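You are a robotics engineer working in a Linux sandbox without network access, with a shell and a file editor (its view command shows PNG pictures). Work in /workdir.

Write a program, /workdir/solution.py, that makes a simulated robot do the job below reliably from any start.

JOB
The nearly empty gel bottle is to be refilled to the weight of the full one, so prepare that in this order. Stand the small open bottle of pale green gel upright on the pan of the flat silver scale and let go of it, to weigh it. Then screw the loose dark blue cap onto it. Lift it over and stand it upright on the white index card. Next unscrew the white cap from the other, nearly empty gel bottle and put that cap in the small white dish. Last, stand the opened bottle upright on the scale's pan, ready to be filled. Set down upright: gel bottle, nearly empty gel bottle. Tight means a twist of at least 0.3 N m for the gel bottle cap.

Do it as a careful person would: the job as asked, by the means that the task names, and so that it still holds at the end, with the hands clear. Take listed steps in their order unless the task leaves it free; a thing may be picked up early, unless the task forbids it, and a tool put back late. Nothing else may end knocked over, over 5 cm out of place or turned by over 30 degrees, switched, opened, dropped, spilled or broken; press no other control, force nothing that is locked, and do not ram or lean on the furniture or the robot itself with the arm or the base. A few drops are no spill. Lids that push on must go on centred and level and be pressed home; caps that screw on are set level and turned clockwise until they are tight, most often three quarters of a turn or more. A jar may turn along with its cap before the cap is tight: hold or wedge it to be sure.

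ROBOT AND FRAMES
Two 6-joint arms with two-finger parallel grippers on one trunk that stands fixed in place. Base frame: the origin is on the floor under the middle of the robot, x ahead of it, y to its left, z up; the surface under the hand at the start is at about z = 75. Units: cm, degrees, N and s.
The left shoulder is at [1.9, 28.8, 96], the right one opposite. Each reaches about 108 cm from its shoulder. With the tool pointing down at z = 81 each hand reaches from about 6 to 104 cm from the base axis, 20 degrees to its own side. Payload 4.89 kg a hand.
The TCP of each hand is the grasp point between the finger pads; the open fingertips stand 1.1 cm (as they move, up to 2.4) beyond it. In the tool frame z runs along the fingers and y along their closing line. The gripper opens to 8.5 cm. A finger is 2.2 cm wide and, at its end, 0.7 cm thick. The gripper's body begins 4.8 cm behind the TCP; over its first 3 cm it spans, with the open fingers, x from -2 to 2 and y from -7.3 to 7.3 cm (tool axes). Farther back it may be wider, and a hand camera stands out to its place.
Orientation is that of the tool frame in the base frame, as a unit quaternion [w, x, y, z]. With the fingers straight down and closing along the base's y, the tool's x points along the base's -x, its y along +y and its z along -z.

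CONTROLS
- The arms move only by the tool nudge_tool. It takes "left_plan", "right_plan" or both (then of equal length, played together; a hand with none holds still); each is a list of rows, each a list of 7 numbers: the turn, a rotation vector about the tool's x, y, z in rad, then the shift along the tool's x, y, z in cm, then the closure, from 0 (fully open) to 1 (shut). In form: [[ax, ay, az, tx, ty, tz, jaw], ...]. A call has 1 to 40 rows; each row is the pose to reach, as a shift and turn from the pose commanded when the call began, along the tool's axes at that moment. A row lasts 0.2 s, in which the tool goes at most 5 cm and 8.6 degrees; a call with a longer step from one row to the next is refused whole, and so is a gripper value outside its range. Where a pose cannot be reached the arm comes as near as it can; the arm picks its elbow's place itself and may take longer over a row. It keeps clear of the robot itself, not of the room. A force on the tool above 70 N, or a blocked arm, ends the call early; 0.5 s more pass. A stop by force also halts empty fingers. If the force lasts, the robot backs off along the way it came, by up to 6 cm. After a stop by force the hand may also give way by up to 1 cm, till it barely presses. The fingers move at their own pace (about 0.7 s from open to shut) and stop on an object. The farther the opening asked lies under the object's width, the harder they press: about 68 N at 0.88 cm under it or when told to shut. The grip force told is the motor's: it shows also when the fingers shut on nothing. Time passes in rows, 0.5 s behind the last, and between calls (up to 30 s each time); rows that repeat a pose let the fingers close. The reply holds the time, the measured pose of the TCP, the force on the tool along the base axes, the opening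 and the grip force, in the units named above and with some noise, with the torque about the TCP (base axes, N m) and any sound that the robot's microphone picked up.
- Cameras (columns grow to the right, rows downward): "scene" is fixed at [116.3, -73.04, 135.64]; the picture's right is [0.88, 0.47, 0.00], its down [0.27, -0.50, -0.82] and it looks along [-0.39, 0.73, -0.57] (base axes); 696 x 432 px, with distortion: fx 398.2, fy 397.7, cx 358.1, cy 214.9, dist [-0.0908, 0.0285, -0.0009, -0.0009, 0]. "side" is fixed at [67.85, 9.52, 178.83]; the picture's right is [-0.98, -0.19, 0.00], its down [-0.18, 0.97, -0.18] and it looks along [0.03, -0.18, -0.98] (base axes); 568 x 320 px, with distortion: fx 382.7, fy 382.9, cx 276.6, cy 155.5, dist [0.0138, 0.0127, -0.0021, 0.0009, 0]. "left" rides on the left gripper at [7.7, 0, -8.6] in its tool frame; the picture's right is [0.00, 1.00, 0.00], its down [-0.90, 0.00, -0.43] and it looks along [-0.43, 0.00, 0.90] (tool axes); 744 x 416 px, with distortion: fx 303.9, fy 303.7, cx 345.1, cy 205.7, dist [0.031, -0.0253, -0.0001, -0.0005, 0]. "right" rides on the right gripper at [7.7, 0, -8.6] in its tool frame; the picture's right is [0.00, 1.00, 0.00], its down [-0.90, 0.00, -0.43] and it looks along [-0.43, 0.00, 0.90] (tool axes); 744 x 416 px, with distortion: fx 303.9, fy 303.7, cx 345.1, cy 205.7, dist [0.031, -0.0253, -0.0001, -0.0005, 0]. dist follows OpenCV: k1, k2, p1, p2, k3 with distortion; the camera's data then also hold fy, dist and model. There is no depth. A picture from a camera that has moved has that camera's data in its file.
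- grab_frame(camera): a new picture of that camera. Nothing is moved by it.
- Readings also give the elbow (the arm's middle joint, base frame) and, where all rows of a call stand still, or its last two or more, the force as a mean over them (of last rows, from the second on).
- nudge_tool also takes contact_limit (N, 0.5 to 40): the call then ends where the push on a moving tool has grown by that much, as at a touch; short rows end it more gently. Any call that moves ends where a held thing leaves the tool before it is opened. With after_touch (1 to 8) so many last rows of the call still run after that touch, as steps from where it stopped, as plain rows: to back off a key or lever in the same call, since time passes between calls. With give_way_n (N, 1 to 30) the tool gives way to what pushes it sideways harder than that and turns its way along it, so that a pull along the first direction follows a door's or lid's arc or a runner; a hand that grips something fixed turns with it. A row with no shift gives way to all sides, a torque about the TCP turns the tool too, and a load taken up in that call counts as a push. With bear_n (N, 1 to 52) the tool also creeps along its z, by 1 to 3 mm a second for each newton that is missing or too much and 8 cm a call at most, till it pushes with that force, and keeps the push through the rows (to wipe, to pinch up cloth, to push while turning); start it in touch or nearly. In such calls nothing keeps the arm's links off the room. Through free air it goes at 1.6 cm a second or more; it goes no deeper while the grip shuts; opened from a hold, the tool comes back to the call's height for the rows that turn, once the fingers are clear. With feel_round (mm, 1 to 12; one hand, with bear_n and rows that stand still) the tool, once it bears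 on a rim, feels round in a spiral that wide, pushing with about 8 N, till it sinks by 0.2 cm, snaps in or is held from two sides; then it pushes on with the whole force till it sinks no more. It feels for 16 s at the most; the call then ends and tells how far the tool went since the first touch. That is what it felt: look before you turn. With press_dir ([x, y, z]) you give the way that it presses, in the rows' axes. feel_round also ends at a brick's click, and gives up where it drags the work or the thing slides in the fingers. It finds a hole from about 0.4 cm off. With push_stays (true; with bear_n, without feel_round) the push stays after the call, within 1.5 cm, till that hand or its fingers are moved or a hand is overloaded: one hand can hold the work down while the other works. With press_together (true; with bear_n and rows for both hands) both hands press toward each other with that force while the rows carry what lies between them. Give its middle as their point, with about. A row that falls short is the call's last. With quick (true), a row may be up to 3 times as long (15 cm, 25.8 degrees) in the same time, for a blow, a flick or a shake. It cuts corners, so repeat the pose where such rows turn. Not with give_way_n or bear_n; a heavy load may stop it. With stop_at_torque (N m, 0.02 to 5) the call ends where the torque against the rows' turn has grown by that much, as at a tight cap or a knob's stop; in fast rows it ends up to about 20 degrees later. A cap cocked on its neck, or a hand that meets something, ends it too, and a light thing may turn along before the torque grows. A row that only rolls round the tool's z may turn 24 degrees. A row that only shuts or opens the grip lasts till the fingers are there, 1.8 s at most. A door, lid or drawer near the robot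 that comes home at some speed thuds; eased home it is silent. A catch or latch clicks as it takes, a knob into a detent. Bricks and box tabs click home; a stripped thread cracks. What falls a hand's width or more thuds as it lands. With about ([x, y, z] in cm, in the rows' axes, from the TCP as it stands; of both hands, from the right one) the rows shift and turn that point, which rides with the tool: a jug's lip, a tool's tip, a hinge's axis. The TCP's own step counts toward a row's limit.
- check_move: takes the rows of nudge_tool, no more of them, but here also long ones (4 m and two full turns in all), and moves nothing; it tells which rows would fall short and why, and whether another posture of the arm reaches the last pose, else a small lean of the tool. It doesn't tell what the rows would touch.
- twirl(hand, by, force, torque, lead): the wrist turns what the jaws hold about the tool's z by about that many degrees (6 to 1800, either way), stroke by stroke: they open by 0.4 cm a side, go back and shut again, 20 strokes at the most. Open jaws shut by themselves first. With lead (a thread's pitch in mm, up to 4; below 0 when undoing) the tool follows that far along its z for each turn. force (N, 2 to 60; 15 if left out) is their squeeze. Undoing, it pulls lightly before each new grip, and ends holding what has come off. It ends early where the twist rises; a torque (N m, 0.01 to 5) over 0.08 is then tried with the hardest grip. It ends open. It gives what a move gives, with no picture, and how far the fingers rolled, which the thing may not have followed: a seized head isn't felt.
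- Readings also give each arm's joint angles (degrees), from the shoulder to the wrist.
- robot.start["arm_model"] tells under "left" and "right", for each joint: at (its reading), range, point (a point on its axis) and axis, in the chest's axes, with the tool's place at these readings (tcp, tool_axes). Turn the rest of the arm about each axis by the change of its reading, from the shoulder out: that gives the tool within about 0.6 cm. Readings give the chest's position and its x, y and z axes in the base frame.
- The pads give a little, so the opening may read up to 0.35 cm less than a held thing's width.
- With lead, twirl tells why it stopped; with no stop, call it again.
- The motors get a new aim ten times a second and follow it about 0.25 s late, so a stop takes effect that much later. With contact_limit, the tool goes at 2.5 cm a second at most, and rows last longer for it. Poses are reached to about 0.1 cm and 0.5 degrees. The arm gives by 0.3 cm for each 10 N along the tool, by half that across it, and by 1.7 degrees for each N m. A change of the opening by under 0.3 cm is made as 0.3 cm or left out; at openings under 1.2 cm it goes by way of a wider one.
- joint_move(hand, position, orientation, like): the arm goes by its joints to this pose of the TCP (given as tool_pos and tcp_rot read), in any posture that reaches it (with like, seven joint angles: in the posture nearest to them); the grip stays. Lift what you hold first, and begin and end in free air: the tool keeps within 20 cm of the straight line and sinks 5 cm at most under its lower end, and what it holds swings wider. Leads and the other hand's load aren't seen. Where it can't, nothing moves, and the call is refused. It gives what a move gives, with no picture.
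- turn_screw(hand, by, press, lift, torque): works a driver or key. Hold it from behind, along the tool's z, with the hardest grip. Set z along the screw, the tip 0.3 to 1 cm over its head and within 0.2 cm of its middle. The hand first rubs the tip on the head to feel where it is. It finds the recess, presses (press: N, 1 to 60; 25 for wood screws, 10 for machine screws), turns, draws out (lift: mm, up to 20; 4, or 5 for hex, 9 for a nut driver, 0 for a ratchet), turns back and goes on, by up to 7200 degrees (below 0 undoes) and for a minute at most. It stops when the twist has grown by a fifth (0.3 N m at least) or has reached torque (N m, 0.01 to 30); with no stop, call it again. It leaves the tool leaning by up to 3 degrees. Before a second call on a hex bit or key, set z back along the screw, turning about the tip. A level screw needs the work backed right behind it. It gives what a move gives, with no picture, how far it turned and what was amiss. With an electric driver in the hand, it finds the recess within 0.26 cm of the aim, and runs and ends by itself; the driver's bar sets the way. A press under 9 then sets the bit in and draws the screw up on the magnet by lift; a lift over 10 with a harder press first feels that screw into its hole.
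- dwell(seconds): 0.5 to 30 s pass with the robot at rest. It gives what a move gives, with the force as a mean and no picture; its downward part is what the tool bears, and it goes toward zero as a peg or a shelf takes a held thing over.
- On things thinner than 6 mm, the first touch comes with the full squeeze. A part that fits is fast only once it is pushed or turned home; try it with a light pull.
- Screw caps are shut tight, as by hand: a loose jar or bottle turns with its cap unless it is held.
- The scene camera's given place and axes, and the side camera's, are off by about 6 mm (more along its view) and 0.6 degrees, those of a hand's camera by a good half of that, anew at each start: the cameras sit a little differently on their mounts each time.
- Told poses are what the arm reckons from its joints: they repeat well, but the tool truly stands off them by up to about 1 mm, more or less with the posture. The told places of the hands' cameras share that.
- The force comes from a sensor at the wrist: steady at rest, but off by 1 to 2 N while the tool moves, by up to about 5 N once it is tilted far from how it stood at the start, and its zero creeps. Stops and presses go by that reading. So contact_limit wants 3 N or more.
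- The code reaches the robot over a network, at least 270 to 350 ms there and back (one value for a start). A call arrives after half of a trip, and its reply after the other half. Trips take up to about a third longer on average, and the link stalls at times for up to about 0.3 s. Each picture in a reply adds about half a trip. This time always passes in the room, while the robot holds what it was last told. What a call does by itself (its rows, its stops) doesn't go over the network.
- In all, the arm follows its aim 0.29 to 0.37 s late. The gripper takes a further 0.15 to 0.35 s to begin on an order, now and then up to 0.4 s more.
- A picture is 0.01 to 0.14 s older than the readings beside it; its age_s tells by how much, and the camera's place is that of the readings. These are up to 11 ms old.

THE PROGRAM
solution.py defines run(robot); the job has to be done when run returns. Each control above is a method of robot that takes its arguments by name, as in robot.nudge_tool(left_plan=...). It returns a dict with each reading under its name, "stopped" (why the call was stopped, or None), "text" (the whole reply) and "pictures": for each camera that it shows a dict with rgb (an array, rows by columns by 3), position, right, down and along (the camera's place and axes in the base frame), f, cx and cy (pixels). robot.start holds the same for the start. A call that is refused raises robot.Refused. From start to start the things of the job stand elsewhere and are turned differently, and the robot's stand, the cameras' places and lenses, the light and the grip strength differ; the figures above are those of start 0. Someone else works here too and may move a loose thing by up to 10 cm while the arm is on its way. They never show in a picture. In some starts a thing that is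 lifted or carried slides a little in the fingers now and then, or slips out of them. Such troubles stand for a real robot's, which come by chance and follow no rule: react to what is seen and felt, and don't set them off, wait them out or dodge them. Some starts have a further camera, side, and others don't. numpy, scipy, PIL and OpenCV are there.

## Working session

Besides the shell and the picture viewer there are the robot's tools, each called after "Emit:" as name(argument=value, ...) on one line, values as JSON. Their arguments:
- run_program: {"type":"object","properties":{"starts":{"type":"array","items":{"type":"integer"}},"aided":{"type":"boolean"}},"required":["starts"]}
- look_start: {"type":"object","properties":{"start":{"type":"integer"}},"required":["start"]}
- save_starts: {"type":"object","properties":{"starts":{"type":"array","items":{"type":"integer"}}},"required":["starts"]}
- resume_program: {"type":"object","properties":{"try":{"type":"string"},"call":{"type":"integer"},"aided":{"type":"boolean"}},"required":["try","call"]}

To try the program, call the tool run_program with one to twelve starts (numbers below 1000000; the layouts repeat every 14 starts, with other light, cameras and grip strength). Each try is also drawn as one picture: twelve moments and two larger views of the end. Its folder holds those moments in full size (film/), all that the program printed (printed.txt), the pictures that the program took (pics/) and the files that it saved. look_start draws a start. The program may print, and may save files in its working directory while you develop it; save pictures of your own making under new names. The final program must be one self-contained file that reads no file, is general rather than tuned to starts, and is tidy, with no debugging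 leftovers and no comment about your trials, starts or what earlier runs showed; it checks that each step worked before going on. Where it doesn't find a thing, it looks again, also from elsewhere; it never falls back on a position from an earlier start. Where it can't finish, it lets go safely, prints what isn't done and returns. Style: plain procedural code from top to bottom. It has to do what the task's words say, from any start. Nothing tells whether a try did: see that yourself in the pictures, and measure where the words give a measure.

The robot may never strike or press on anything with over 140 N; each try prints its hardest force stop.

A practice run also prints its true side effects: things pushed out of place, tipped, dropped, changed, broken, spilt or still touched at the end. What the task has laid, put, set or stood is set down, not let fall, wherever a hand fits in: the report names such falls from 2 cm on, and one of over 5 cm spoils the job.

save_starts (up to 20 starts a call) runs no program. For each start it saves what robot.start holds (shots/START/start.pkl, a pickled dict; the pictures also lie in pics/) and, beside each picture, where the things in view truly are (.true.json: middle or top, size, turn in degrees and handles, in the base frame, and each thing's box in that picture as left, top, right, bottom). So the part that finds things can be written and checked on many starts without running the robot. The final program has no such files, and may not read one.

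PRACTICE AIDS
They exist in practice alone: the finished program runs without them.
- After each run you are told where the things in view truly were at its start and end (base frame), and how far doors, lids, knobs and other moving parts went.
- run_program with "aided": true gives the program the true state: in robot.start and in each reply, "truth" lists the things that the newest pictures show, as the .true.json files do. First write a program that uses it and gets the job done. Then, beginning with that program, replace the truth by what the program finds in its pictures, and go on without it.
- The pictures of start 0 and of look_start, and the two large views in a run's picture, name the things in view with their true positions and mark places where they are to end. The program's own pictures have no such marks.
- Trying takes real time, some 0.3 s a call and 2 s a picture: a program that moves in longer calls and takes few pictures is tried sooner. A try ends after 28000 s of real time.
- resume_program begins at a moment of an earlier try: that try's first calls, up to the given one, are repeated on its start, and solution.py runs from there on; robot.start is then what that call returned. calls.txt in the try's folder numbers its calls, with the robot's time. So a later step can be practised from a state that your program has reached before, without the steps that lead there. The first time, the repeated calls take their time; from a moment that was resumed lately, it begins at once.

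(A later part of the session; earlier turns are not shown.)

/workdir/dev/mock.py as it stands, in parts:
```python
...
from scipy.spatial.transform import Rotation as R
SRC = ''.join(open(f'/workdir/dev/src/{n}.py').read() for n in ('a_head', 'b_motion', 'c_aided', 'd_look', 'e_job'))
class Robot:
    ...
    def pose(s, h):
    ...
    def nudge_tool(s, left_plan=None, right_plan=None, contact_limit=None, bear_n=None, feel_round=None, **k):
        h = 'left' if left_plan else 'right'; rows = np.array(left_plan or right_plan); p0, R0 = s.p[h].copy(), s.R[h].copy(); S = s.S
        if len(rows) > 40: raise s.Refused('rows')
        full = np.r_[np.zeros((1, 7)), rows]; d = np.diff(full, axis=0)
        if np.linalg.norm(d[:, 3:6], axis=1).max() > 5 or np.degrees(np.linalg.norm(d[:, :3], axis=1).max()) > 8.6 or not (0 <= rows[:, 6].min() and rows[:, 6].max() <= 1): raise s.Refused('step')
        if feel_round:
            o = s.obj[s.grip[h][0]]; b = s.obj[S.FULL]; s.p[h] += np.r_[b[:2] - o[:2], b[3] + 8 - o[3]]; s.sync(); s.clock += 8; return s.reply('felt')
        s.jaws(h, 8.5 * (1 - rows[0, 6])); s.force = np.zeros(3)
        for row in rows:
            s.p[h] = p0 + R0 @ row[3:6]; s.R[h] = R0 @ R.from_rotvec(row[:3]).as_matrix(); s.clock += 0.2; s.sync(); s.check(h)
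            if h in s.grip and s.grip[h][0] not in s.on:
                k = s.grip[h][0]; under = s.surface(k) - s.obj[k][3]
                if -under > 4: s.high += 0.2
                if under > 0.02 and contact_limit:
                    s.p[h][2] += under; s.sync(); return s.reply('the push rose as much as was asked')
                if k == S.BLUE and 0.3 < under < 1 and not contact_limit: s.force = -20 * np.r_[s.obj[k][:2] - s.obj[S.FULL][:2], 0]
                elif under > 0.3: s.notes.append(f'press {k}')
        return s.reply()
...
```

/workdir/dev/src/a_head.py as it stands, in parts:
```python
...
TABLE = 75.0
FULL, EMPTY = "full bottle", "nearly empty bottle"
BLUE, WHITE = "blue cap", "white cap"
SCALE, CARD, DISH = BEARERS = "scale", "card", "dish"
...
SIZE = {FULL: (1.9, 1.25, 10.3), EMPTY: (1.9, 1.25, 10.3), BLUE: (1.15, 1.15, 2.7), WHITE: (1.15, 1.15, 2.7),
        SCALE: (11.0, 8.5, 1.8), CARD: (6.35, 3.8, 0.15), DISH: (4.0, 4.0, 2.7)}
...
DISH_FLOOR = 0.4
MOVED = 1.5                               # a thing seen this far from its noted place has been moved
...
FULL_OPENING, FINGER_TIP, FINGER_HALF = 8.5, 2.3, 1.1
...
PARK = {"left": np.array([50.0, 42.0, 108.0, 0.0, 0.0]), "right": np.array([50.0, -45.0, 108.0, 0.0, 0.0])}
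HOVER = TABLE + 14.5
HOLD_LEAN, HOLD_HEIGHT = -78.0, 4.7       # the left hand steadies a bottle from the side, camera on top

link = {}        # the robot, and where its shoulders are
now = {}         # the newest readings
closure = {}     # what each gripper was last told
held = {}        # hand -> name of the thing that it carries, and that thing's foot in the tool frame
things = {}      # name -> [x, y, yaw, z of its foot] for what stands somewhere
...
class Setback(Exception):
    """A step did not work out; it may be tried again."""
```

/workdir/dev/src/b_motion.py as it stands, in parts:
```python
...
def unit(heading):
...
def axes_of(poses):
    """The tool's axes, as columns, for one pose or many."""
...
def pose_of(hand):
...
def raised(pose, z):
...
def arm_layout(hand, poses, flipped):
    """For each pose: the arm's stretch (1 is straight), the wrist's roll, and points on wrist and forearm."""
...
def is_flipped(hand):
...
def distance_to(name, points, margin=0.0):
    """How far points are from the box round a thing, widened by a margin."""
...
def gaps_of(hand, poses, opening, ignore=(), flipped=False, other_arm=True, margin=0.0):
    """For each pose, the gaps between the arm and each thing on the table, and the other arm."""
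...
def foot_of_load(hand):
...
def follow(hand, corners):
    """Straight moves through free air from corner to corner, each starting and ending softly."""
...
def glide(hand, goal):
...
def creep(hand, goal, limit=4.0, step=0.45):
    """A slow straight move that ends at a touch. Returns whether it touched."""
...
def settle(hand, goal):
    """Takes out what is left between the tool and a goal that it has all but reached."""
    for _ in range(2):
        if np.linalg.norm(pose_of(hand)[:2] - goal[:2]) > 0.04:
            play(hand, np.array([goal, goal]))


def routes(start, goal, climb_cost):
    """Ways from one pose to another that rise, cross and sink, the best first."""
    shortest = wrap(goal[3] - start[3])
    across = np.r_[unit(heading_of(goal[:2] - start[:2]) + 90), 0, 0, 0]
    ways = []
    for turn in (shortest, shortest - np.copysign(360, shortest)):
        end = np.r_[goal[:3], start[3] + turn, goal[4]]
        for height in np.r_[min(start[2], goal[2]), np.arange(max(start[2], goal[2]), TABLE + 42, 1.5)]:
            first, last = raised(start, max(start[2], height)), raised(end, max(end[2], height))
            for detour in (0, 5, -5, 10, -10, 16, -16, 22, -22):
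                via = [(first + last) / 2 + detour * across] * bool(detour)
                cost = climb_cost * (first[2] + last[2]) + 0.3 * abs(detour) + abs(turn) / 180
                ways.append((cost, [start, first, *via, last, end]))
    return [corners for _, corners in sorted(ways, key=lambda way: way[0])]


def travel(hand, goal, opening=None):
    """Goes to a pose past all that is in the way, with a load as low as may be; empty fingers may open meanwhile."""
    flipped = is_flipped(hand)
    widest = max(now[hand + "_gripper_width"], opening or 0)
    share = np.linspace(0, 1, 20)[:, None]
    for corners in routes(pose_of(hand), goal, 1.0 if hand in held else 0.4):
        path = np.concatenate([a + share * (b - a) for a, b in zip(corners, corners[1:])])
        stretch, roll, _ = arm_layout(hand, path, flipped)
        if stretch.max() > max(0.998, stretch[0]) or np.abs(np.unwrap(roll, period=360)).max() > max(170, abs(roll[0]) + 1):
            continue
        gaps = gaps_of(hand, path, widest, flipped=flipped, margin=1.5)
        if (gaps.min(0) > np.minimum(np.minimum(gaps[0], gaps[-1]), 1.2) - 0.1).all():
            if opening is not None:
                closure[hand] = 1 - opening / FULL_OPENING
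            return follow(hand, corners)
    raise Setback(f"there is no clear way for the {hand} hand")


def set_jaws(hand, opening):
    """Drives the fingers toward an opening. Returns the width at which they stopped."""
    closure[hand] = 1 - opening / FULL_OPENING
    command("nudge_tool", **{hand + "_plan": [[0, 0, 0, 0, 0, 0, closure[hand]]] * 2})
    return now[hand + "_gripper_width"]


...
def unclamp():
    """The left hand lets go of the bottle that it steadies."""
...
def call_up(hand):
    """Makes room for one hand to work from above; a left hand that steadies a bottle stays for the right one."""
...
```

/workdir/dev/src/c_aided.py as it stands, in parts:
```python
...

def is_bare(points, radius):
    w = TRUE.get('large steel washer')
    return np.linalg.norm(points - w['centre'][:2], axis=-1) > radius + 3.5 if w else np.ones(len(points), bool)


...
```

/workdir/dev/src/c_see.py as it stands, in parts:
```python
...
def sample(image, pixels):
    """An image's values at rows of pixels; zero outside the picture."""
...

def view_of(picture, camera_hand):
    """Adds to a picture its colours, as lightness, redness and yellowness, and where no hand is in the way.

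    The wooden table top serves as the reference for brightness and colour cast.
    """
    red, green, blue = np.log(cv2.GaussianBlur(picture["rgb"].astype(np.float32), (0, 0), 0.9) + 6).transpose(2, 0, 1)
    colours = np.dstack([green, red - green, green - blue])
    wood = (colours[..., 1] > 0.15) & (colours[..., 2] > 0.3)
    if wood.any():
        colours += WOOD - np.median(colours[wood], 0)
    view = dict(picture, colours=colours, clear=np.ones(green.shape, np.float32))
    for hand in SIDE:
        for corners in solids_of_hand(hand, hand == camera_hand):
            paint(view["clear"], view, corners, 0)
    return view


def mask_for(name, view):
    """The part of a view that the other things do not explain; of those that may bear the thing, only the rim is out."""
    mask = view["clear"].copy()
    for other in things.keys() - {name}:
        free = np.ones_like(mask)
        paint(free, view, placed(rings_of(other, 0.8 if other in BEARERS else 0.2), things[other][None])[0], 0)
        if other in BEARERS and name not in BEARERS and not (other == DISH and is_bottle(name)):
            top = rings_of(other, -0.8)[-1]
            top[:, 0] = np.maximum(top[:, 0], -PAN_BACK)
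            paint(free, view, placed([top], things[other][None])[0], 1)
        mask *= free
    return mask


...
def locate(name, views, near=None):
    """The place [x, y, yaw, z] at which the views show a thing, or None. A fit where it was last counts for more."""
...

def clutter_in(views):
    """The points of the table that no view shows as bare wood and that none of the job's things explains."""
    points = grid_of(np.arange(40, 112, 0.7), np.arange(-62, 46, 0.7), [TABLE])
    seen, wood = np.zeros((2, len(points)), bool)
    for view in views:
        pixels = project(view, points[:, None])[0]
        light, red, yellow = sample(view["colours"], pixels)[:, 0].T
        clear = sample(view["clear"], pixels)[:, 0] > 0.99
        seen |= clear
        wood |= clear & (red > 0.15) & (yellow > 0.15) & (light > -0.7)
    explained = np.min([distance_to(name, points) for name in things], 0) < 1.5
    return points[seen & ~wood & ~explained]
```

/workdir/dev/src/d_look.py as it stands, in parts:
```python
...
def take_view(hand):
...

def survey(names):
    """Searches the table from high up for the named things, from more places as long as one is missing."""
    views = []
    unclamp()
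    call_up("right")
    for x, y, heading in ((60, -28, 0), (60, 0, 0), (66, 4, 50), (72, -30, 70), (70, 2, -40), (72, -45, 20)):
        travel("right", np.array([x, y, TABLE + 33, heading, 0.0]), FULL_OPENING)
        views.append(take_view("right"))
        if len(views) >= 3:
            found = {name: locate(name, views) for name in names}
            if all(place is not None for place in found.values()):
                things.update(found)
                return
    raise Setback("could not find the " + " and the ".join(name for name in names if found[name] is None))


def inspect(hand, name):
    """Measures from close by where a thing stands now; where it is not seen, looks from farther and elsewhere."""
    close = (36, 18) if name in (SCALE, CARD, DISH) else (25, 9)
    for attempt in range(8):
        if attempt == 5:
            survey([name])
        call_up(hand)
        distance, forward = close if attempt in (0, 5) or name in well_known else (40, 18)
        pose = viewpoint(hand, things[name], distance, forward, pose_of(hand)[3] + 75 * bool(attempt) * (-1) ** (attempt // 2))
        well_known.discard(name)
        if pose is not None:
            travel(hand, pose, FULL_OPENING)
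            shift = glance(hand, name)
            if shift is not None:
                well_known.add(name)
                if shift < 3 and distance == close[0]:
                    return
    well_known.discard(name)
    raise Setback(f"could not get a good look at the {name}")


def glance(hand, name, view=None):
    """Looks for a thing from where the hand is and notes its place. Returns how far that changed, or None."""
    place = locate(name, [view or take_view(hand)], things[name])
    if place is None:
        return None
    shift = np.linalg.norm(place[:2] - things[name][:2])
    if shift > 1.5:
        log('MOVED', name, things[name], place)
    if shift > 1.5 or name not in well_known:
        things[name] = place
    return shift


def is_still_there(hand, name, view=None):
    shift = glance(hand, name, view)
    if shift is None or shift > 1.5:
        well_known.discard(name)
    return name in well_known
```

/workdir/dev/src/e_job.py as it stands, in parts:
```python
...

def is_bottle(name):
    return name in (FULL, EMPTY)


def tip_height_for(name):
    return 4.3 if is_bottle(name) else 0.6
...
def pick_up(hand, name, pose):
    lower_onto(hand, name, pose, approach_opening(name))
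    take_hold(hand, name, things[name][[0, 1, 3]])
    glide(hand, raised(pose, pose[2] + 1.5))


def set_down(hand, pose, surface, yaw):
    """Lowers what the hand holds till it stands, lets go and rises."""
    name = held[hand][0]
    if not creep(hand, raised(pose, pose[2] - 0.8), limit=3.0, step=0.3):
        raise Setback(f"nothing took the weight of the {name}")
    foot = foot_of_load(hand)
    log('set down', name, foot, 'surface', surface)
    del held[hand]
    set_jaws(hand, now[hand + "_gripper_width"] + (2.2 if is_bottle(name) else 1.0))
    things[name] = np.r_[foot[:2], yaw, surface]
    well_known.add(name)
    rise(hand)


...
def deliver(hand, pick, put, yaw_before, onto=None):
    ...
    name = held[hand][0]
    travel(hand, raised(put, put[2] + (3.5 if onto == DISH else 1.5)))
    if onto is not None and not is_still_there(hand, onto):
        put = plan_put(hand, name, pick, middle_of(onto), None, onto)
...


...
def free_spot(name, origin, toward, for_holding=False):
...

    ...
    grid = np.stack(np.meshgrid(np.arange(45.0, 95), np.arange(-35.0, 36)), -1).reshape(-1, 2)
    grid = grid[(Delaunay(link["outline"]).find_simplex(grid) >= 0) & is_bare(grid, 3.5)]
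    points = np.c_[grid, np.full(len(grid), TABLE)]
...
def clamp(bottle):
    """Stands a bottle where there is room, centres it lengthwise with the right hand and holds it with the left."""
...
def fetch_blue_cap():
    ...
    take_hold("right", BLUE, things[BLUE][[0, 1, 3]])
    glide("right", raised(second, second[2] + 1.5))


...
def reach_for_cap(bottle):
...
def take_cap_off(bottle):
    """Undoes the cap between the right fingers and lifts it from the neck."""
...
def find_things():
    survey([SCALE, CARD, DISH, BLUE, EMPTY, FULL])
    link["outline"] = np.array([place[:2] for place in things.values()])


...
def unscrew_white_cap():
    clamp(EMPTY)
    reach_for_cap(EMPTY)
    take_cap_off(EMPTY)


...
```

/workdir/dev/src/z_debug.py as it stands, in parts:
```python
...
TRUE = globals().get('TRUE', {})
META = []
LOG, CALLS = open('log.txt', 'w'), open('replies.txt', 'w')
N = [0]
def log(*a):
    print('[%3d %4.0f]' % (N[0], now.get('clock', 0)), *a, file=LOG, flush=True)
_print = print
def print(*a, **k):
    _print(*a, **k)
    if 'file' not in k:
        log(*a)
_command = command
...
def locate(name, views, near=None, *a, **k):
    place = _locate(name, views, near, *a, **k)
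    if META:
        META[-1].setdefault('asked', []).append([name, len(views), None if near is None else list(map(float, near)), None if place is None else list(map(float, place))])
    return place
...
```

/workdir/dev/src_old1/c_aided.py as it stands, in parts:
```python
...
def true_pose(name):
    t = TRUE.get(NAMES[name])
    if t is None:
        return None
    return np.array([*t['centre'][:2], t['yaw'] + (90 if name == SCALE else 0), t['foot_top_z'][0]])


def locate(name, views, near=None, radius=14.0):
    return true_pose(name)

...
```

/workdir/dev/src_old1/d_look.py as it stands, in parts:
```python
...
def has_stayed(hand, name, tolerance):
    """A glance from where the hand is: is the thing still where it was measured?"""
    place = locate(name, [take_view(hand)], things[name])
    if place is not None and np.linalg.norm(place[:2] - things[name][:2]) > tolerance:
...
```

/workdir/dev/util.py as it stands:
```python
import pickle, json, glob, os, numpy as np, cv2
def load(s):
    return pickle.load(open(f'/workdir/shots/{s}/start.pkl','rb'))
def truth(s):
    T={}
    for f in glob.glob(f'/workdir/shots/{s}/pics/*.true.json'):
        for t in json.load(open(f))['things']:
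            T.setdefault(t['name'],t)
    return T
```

View /workdir/dev/m.png

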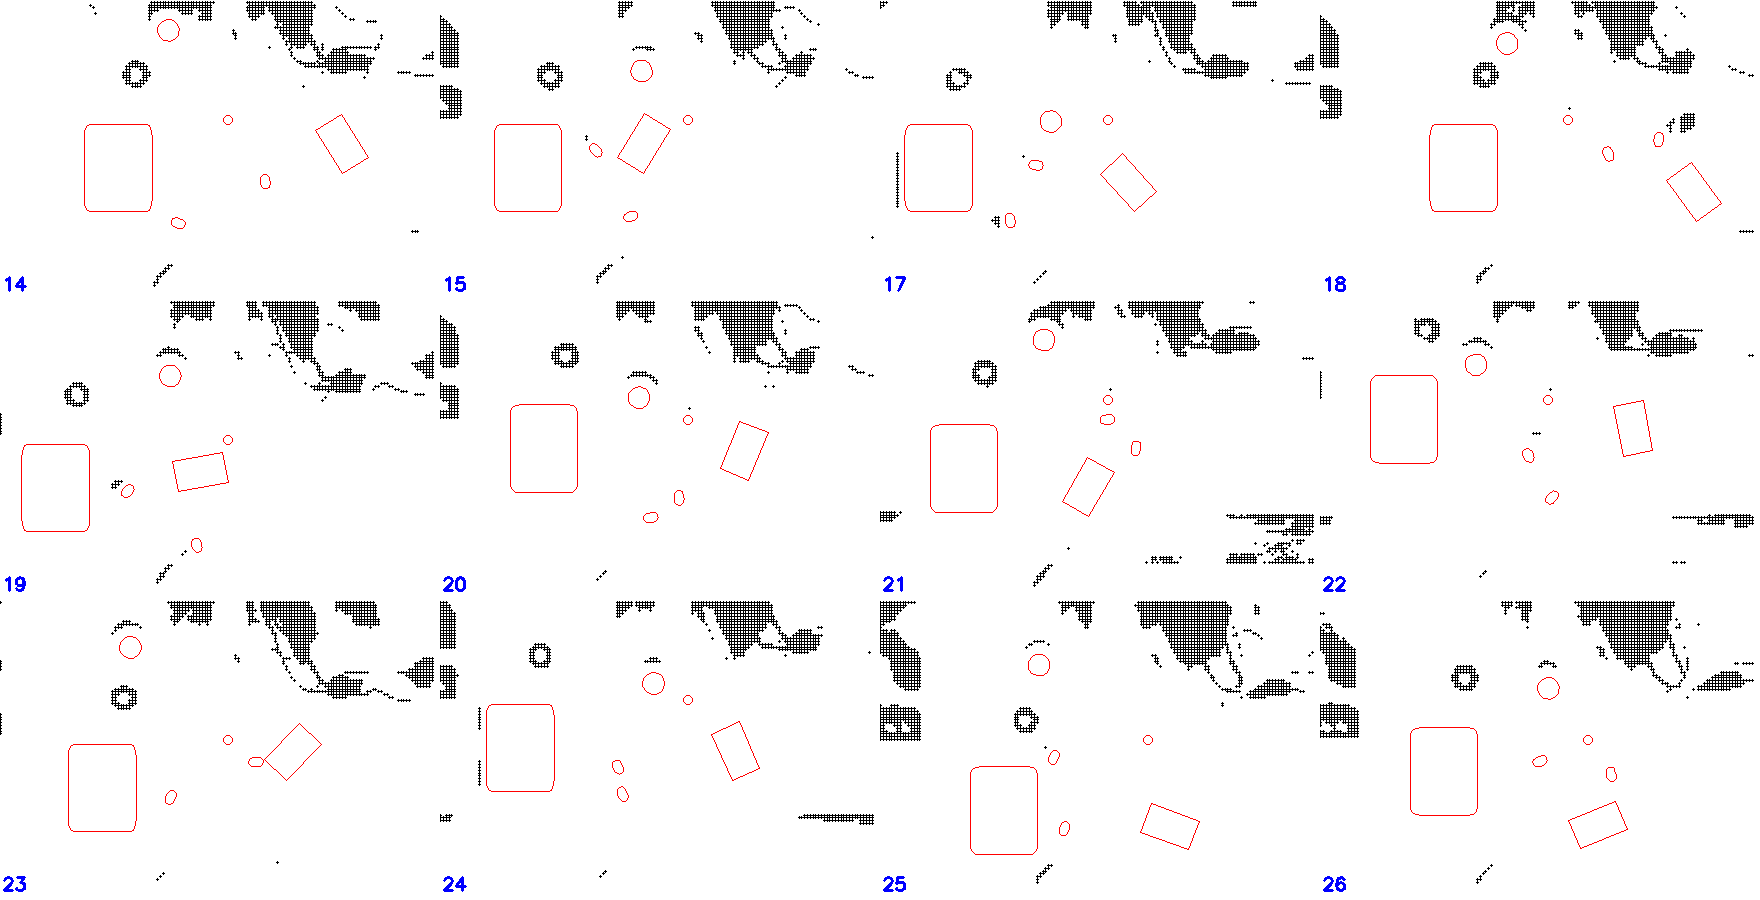

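```bash
cd /workdir && export OMP_NUM_THREADS=1 OPENBLAS_NUM_THREADS=1 && python3 - <<'EOF'
def edit(name):
    global s,p
    p=f'/workdir/dev/src/{name}.py'; s=open(p).read()
def rep(a,b):
    global s
    assert a in s,a
    s=s.replace(a,b,1); open(p,'w').write(s)
edit('c_see')
rep("if other in BEARERS and name not in BEARERS and not (other == DISH and is_bottle(name)):","if other in (SCALE, CARD) and is_bottle(name) or other in BEARERS and name in (BLUE, WHITE):")
rep('clear = sample(view["clear"], pixels)[:, 0] > 0.99','clear = sample(mask_for(None, view), pixels)[:, 0] > 0.99')
rep('''    explained = np.min([distance_to(name, points) for name in things], 0) < 1.5
    return points[seen & ~wood & ~explained]''','''    explained = np.min([distance_to(name, points) for name in things], 0) < 1.5
    return points[seen & ~wood & ~explained, :2]''')
edit('a_head')
rep("HOVER = TABLE + 14.5\n","HOVER = TABLE + 14.5\nLIFT = 1.5                                # a load is carried this low, so that a slip does no harm\n")
rep("link = {}        # the robot, and where its shoulders are","link = {}        # the robot, where its shoulders are, and the table's free area and clutter")
edit('b_motion')
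a=s.index('def travel('); b=s.index('def set_jaws(')
rep(s[a:b],'''def clear_along(hand, path, opening, ends):
    """For each pose of a path, whether there is room enough; less will do near its given ends if it is tight there."""
    gaps = gaps_of(hand, path, opening, flipped=is_flipped(hand), margin=1.5)
    if hand in held:
        feet = path[:, :3] + axes_of(path) @ held[hand][1]
        aside = np.minimum(distance_to(CARD, feet * [1, 1, 0]), link["clutter"].query(feet[:, :2])[0])
        gaps = np.c_[gaps, np.maximum(aside - SIZE[held[hand][0]][0] - 1, feet[:, 2] - TABLE - LIFT)]
    away = np.linalg.norm(path[:, None, :2] - path[ends, :2], axis=-1)
    return (gaps > np.minimum((gaps[ends] + 0.15 * away[..., None]).min(1), 1.2) - 0.25).all(1)


def climb_late(hand, corners, opening):
    """The same way, but staying low on its first leg for as long as there is room."""
    start, height = corners[0], corners[2, 2]
    low = np.linspace(start, raised(corners[2], start[2]), 40)
    last = low[np.argmin(np.r_[clear_along(hand, low, opening, [0]), False]) - 1]
    return [start, last, raised(last, height), *corners[2:]] if height > start[2] + 0.5 else corners


def travel(hand, goal, opening=None):
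    """Goes to a pose past all that is in the way; empty fingers may open meanwhile.

    A load stays as low as may be. A bottle may have slid down in the fingers, so it is not lowered here.
    """
    widest = max(now[hand + "_gripper_width"], opening or 0)
    for corners in routes(pose_of(hand), goal, 1.0 if hand in held else 0.4):
        if hand in held and is_bottle(held[hand][0]):
            corners[:, 2] = np.maximum.accumulate(corners[:, 2])
        path = np.concatenate([np.linspace(a, b, 20) for a, b in zip(corners, corners[1:])])
        stretch, roll, _ = arm_layout(hand, path, is_flipped(hand))
        if stretch.max() > max(0.998, stretch[0]) or np.abs(np.unwrap(roll, period=360)).max() > max(170, abs(roll[0]) + 1):
            continue
        if clear_along(hand, path, widest, [0, -1]).all():
            if opening is not None:
                closure[hand] = 1 - opening / FULL_OPENING
            return follow(hand, climb_late(hand, corners, widest) if hand in held else corners)
    raise Setback(f"there is no clear way for the {hand} hand")


''')
rep("ways.append((cost, [start, first, *via, last, end]))","ways.append((cost, np.array([start, first, *via, last, end])))")
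edit('d_look')
a=s.index('def survey('); b=s.index('def inspect(')
rep(s[a:b],'''def survey(names, least_views):
    """Searches the table from high up for the named things, from more places as long as one is missing."""
    views, missing = [], list(names)
    unclamp()
    call_up("right")
    for x, y, heading in ((60, -28, 0), (60, 0, 0), (66, 4, 50), (72, -30, 70), (70, 2, -40), (72, -45, 20)):
        travel("right", np.array([x, y, TABLE + 33, heading, 0.0]), FULL_OPENING)
        views.append(take_view("right"))
        for name in missing[:] if len(views) >= least_views else ():
            place = locate(name, views)
            if place is not None:
                things[name] = place
                missing.remove(name)
        if not missing:
            return views
    raise Setback("could not find the " + " and the ".join(missing))


''')
rep("survey([name])","survey([name], 6)")
rep("    if shift > 1.5:\n        log","    if shift > MOVED:\n        log")
rep("if shift > 1.5 or name not in","if shift > MOVED or name not in")
rep("if shift is None or shift > 1.5:","if shift is None or shift > MOVED:")
rep("def glance(hand, name, view=None):","def glance(hand, name):")
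rep("[view or take_view(hand)]","[take_view(hand)]")
rep("def is_still_there(hand, name, view=None):\n    shift = glance(hand, name, view)","def is_still_there(hand, name):\n    shift = glance(hand, name)")
edit('e_job')
rep('''def is_bottle(name):
    return name in (FULL, EMPTY)


''','')
rep("    glide(hand, raised(pose, pose[2] + 1.5))\n\n\ndef set_down","    glide(hand, raised(pose, pose[2] + LIFT))\n\n\ndef set_down")
rep('''    if not creep(hand, raised(pose, pose[2] - 0.8), limit=3.0, step=0.3):
        raise Setback(f"nothing took the weight of the {name}")
    foot = foot_of_load(hand)
''','''    for _ in range(2):
        if not creep(hand, raised(pose, pose[2] - 0.8), limit=3.0, step=0.3):
            raise Setback(f"nothing took the weight of the {name}")
        foot = foot_of_load(hand)
        if foot[2] < surface + 0.3:
            break
''')
rep('''    travel(hand, raised(put, put[2] + (3.5 if onto == DISH else 1.5)))
    if onto''','''    above = LIFT if onto is None else LIFT + 1 + (onto == DISH) * (SIZE[DISH][2] - DISH_FLOOR)
    travel(hand, raised(put, put[2] + above))
    if onto''')
rep("        travel(hand, raised(put, put[2] + (3.5 if onto == DISH else 1.5)))","        travel(hand, raised(put, put[2] + above))")
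rep('& is_bare(grid, 3.5)]','& (link["clutter"].query(grid)[0] > 4.0)]')
rep('''    survey([SCALE, CARD, DISH, BLUE, EMPTY, FULL])
''','''    link["clutter"] = cKDTree(clutter_in(survey([SCALE, CARD, DISH, EMPTY, FULL, BLUE], 3)))
''')
rep('glide("right", raised(second, second[2] + 1.5))','glide("right", raised(second, second[2] + LIFT))')
rep('''    clamp(EMPTY)
    reach_for_cap(EMPTY)
    take_cap_off(EMPTY)
''','''    if EMPTY in cap_on:
        clamp(EMPTY)
        reach_for_cap(EMPTY)
        take_cap_off(EMPTY)
''')
edit('a_head')
rep('''    """A step did not work out; it may be tried again."""

''','''    """A step did not work out; it may be tried again."""


def is_bottle(name):
    return name in (FULL, EMPTY)

''')
edit('c_aided')
a=s.index('def is_bare('); b=s.index('def view_of(')
rep(s[a:b],'''def clutter_in(views):
    w = TRUE.get('large steel washer')
    return np.add(w['centre'][:2] if w else [0, 0], 3.2 * unit(np.arange(0, 360, 20)).T)


''')
EOF
sed -i "s/if -under > 4: s.high += 0.2/if -under > 3.5: s.high += 0.2/" dev/mock.py
time python3 dev/mock.py all 0 2 | cut -c1-230
```

```text
1 1 t=514 calls=167 pics=32 high=20 carries=6 [0.3 0.4 0.1] [] []
0 0 t=515 calls=164 pics=32 high=13 carries=6 [0.2 0.1 0.1] [] []
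2 2 t=516 calls=166 pics=32 high=12 carries=6 [0.6 0.6 0.1] [] []
3 3 t=487 calls=157 pics=30 high=17 carries=5 [0.1 0.2 0.7] [] []
5 5 t=506 calls=167 pics=32 high=20 carries=6 [0.4 0.2 0.2] [] []
4 4 t=512 calls=165 pics=32 high=18 carries=6 [0.4 0.3 0.3] [] []
6 6 t=525 calls=173 pics=35 high=18 carries=6 [0.2 0.1 0.4] [] ['Setback: the dish is not where it was.']
7 7 t=565 calls=185 pics=34 high=19 carries=8 [0.2 0.1 0.1] [] []
8 8 t=511 calls=165 pics=32 high=14 carries=6 [0.5 0.5 0.3] [] []
9 9 t=498 calls=163 pics=32 high=21 carries=6 [0.3 0.2 0.3] [] []
10 10 t=516 calls=168 pics=32 high=19 carries=6 [0.1 0.1 0.3] [] []
11 11 t=490 calls=163 pics=32 high=17 carries=6 [0.2 0.2 0.1] [] []
12 12 t=472 calls=154 pics=30 high=11 carries=5 [0.4 0.2 0.3] [] []
13 13 t=514 calls=168 pics=32 high=13 carries=6 [0.3 0.2 0.8] [] []
0 100 t=515 calls=165 pics=32 high=13 carries=6 [0.2 0.3 0.3] ['(moved card)'] []
1 101 t=515 calls=169 pics=33 high=20 carries=6 [0.1 0.1 0.5] ['(moved nearly empty bottle)'] []
3 103 t=491 calls=163 pics=33 high=14 carries=5 [0.4 0.4 0.5] ['(moved blue cap)'] ['Setback: the blue cap is not where it was.']
2 102 t=513 calls=168 pics=33 high=14 carries=6 [0.2 0.2 0.5] ['(moved blue cap)'] []
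5 105 t=511 calls=169 pics=33 high=20 carries=6 [0.1 0.3 0.3] ['(moved nearly empty bottle)'] []
4 104 t=510 calls=166 pics=33 high=17 carries=6 [0.  0.1 0. ] ['(moved card)'] []
6 106 t=544 calls=179 pics=36 high=15 carries=6 [0.2 0.2 0.2] ['(moved blue cap)'] ['Setback: the fingers missed the blue cap.']
7 107 t=577 calls=188 pics=35 high=20 carries=8 [0.3 0.5 0.2] ['(moved full bottle)'] []
8 108 t=520 calls=167 pics=33 high=18 carries=6 [0.3 0.5 0.6] ['(moved full bottle)'] []
9 109 t=615 calls=206 pics=39 high=21 carries=8 [0.2 0.2 0.3] ['(moved blue cap)'] ['Setback: there is no room round the blue cap.']
10 110 t=523 calls=170 pics=33 high=17 carries=6 [0.3 0.2 0.1] ['(moved blue cap)'] []
11 111 t=497 calls=169 pics=35 high=14 carries=6 [0.2 0.2 0.1] ['(moved blue cap)'] ['Setback: the blue cap is not where it was.']
12 112 t=483 calls=157 pics=31 high=13 carries=5 [0.2 0.2 0.4] ['(moved full bottle)'] []
13 113 t=538 calls=180 pics=36 high=13 carries=7 [0.5 0.6 0.4] ['(moved nearly empty bottle)', 'hit left nearly empty bottle'] ['Setback: the fingers did not close on the nearly empty bottle.']
real	1m49.992s
user	3m28.486s
sys	0m1.862s
```

```bash
cd /workdir && python3 - <<'EOF'
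p='/workdir/dev/src/z_debug.py'; s=open(p).read()
s=s.replace("META = []\n","""META = []
NAMES = {FULL: 'hand gel bottle', EMPTY: 'nearly empty gel bottle', BLUE: 'gel bottle cap', WHITE: 'white gel bottle cap',
         SCALE: 'parts scale', CARD: 'index card', DISH: 'small dish'}
FITS = []
if 'candidates' in globals():
    _candidates = candidates
    def candidates(*a):
        FITS[:] = _candidates(*a)
        return FITS[:]
""")
s=s.replace("""    if META:
        META[-1].setdefault""","""    t = TRUE.get(NAMES[name])
    scores = [round(float(f[0]), 2) for f in FITS]
    if place is None:
        log('NOTFOUND', name, 'pic', len(META) - 1, scores, t and t['centre'])
    elif t and np.linalg.norm(place[:2] - t['centre'][:2]) > (1.0 if len(views) == 1 else 1.5):
        log('VISERR', name, 'pic', len(META) - 1, place[:2] - t['centre'][:2], scores)
    if META:
        META[-1].setdefault""")
open(p,'w').write(s)
EOF
python3 -c "
from scipy.spatial import cKDTree; import numpy as np
print(cKDTree(np.zeros((0,2))).query(np.ones((2,2)))[0])"
cat > dev/build.sh <<'EOF'
#!/bin/bash
cd /workdir; cat dev/src/{a_head,b_motion,c_see,d_look,e_job,z_debug}.py > solution.py; python3 -c "import ast;ast.parse(open('/workdir/solution.py').read())"
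EOF
chmod +x dev/build.sh; dev/build.sh
```

```text
[inf inf]
```

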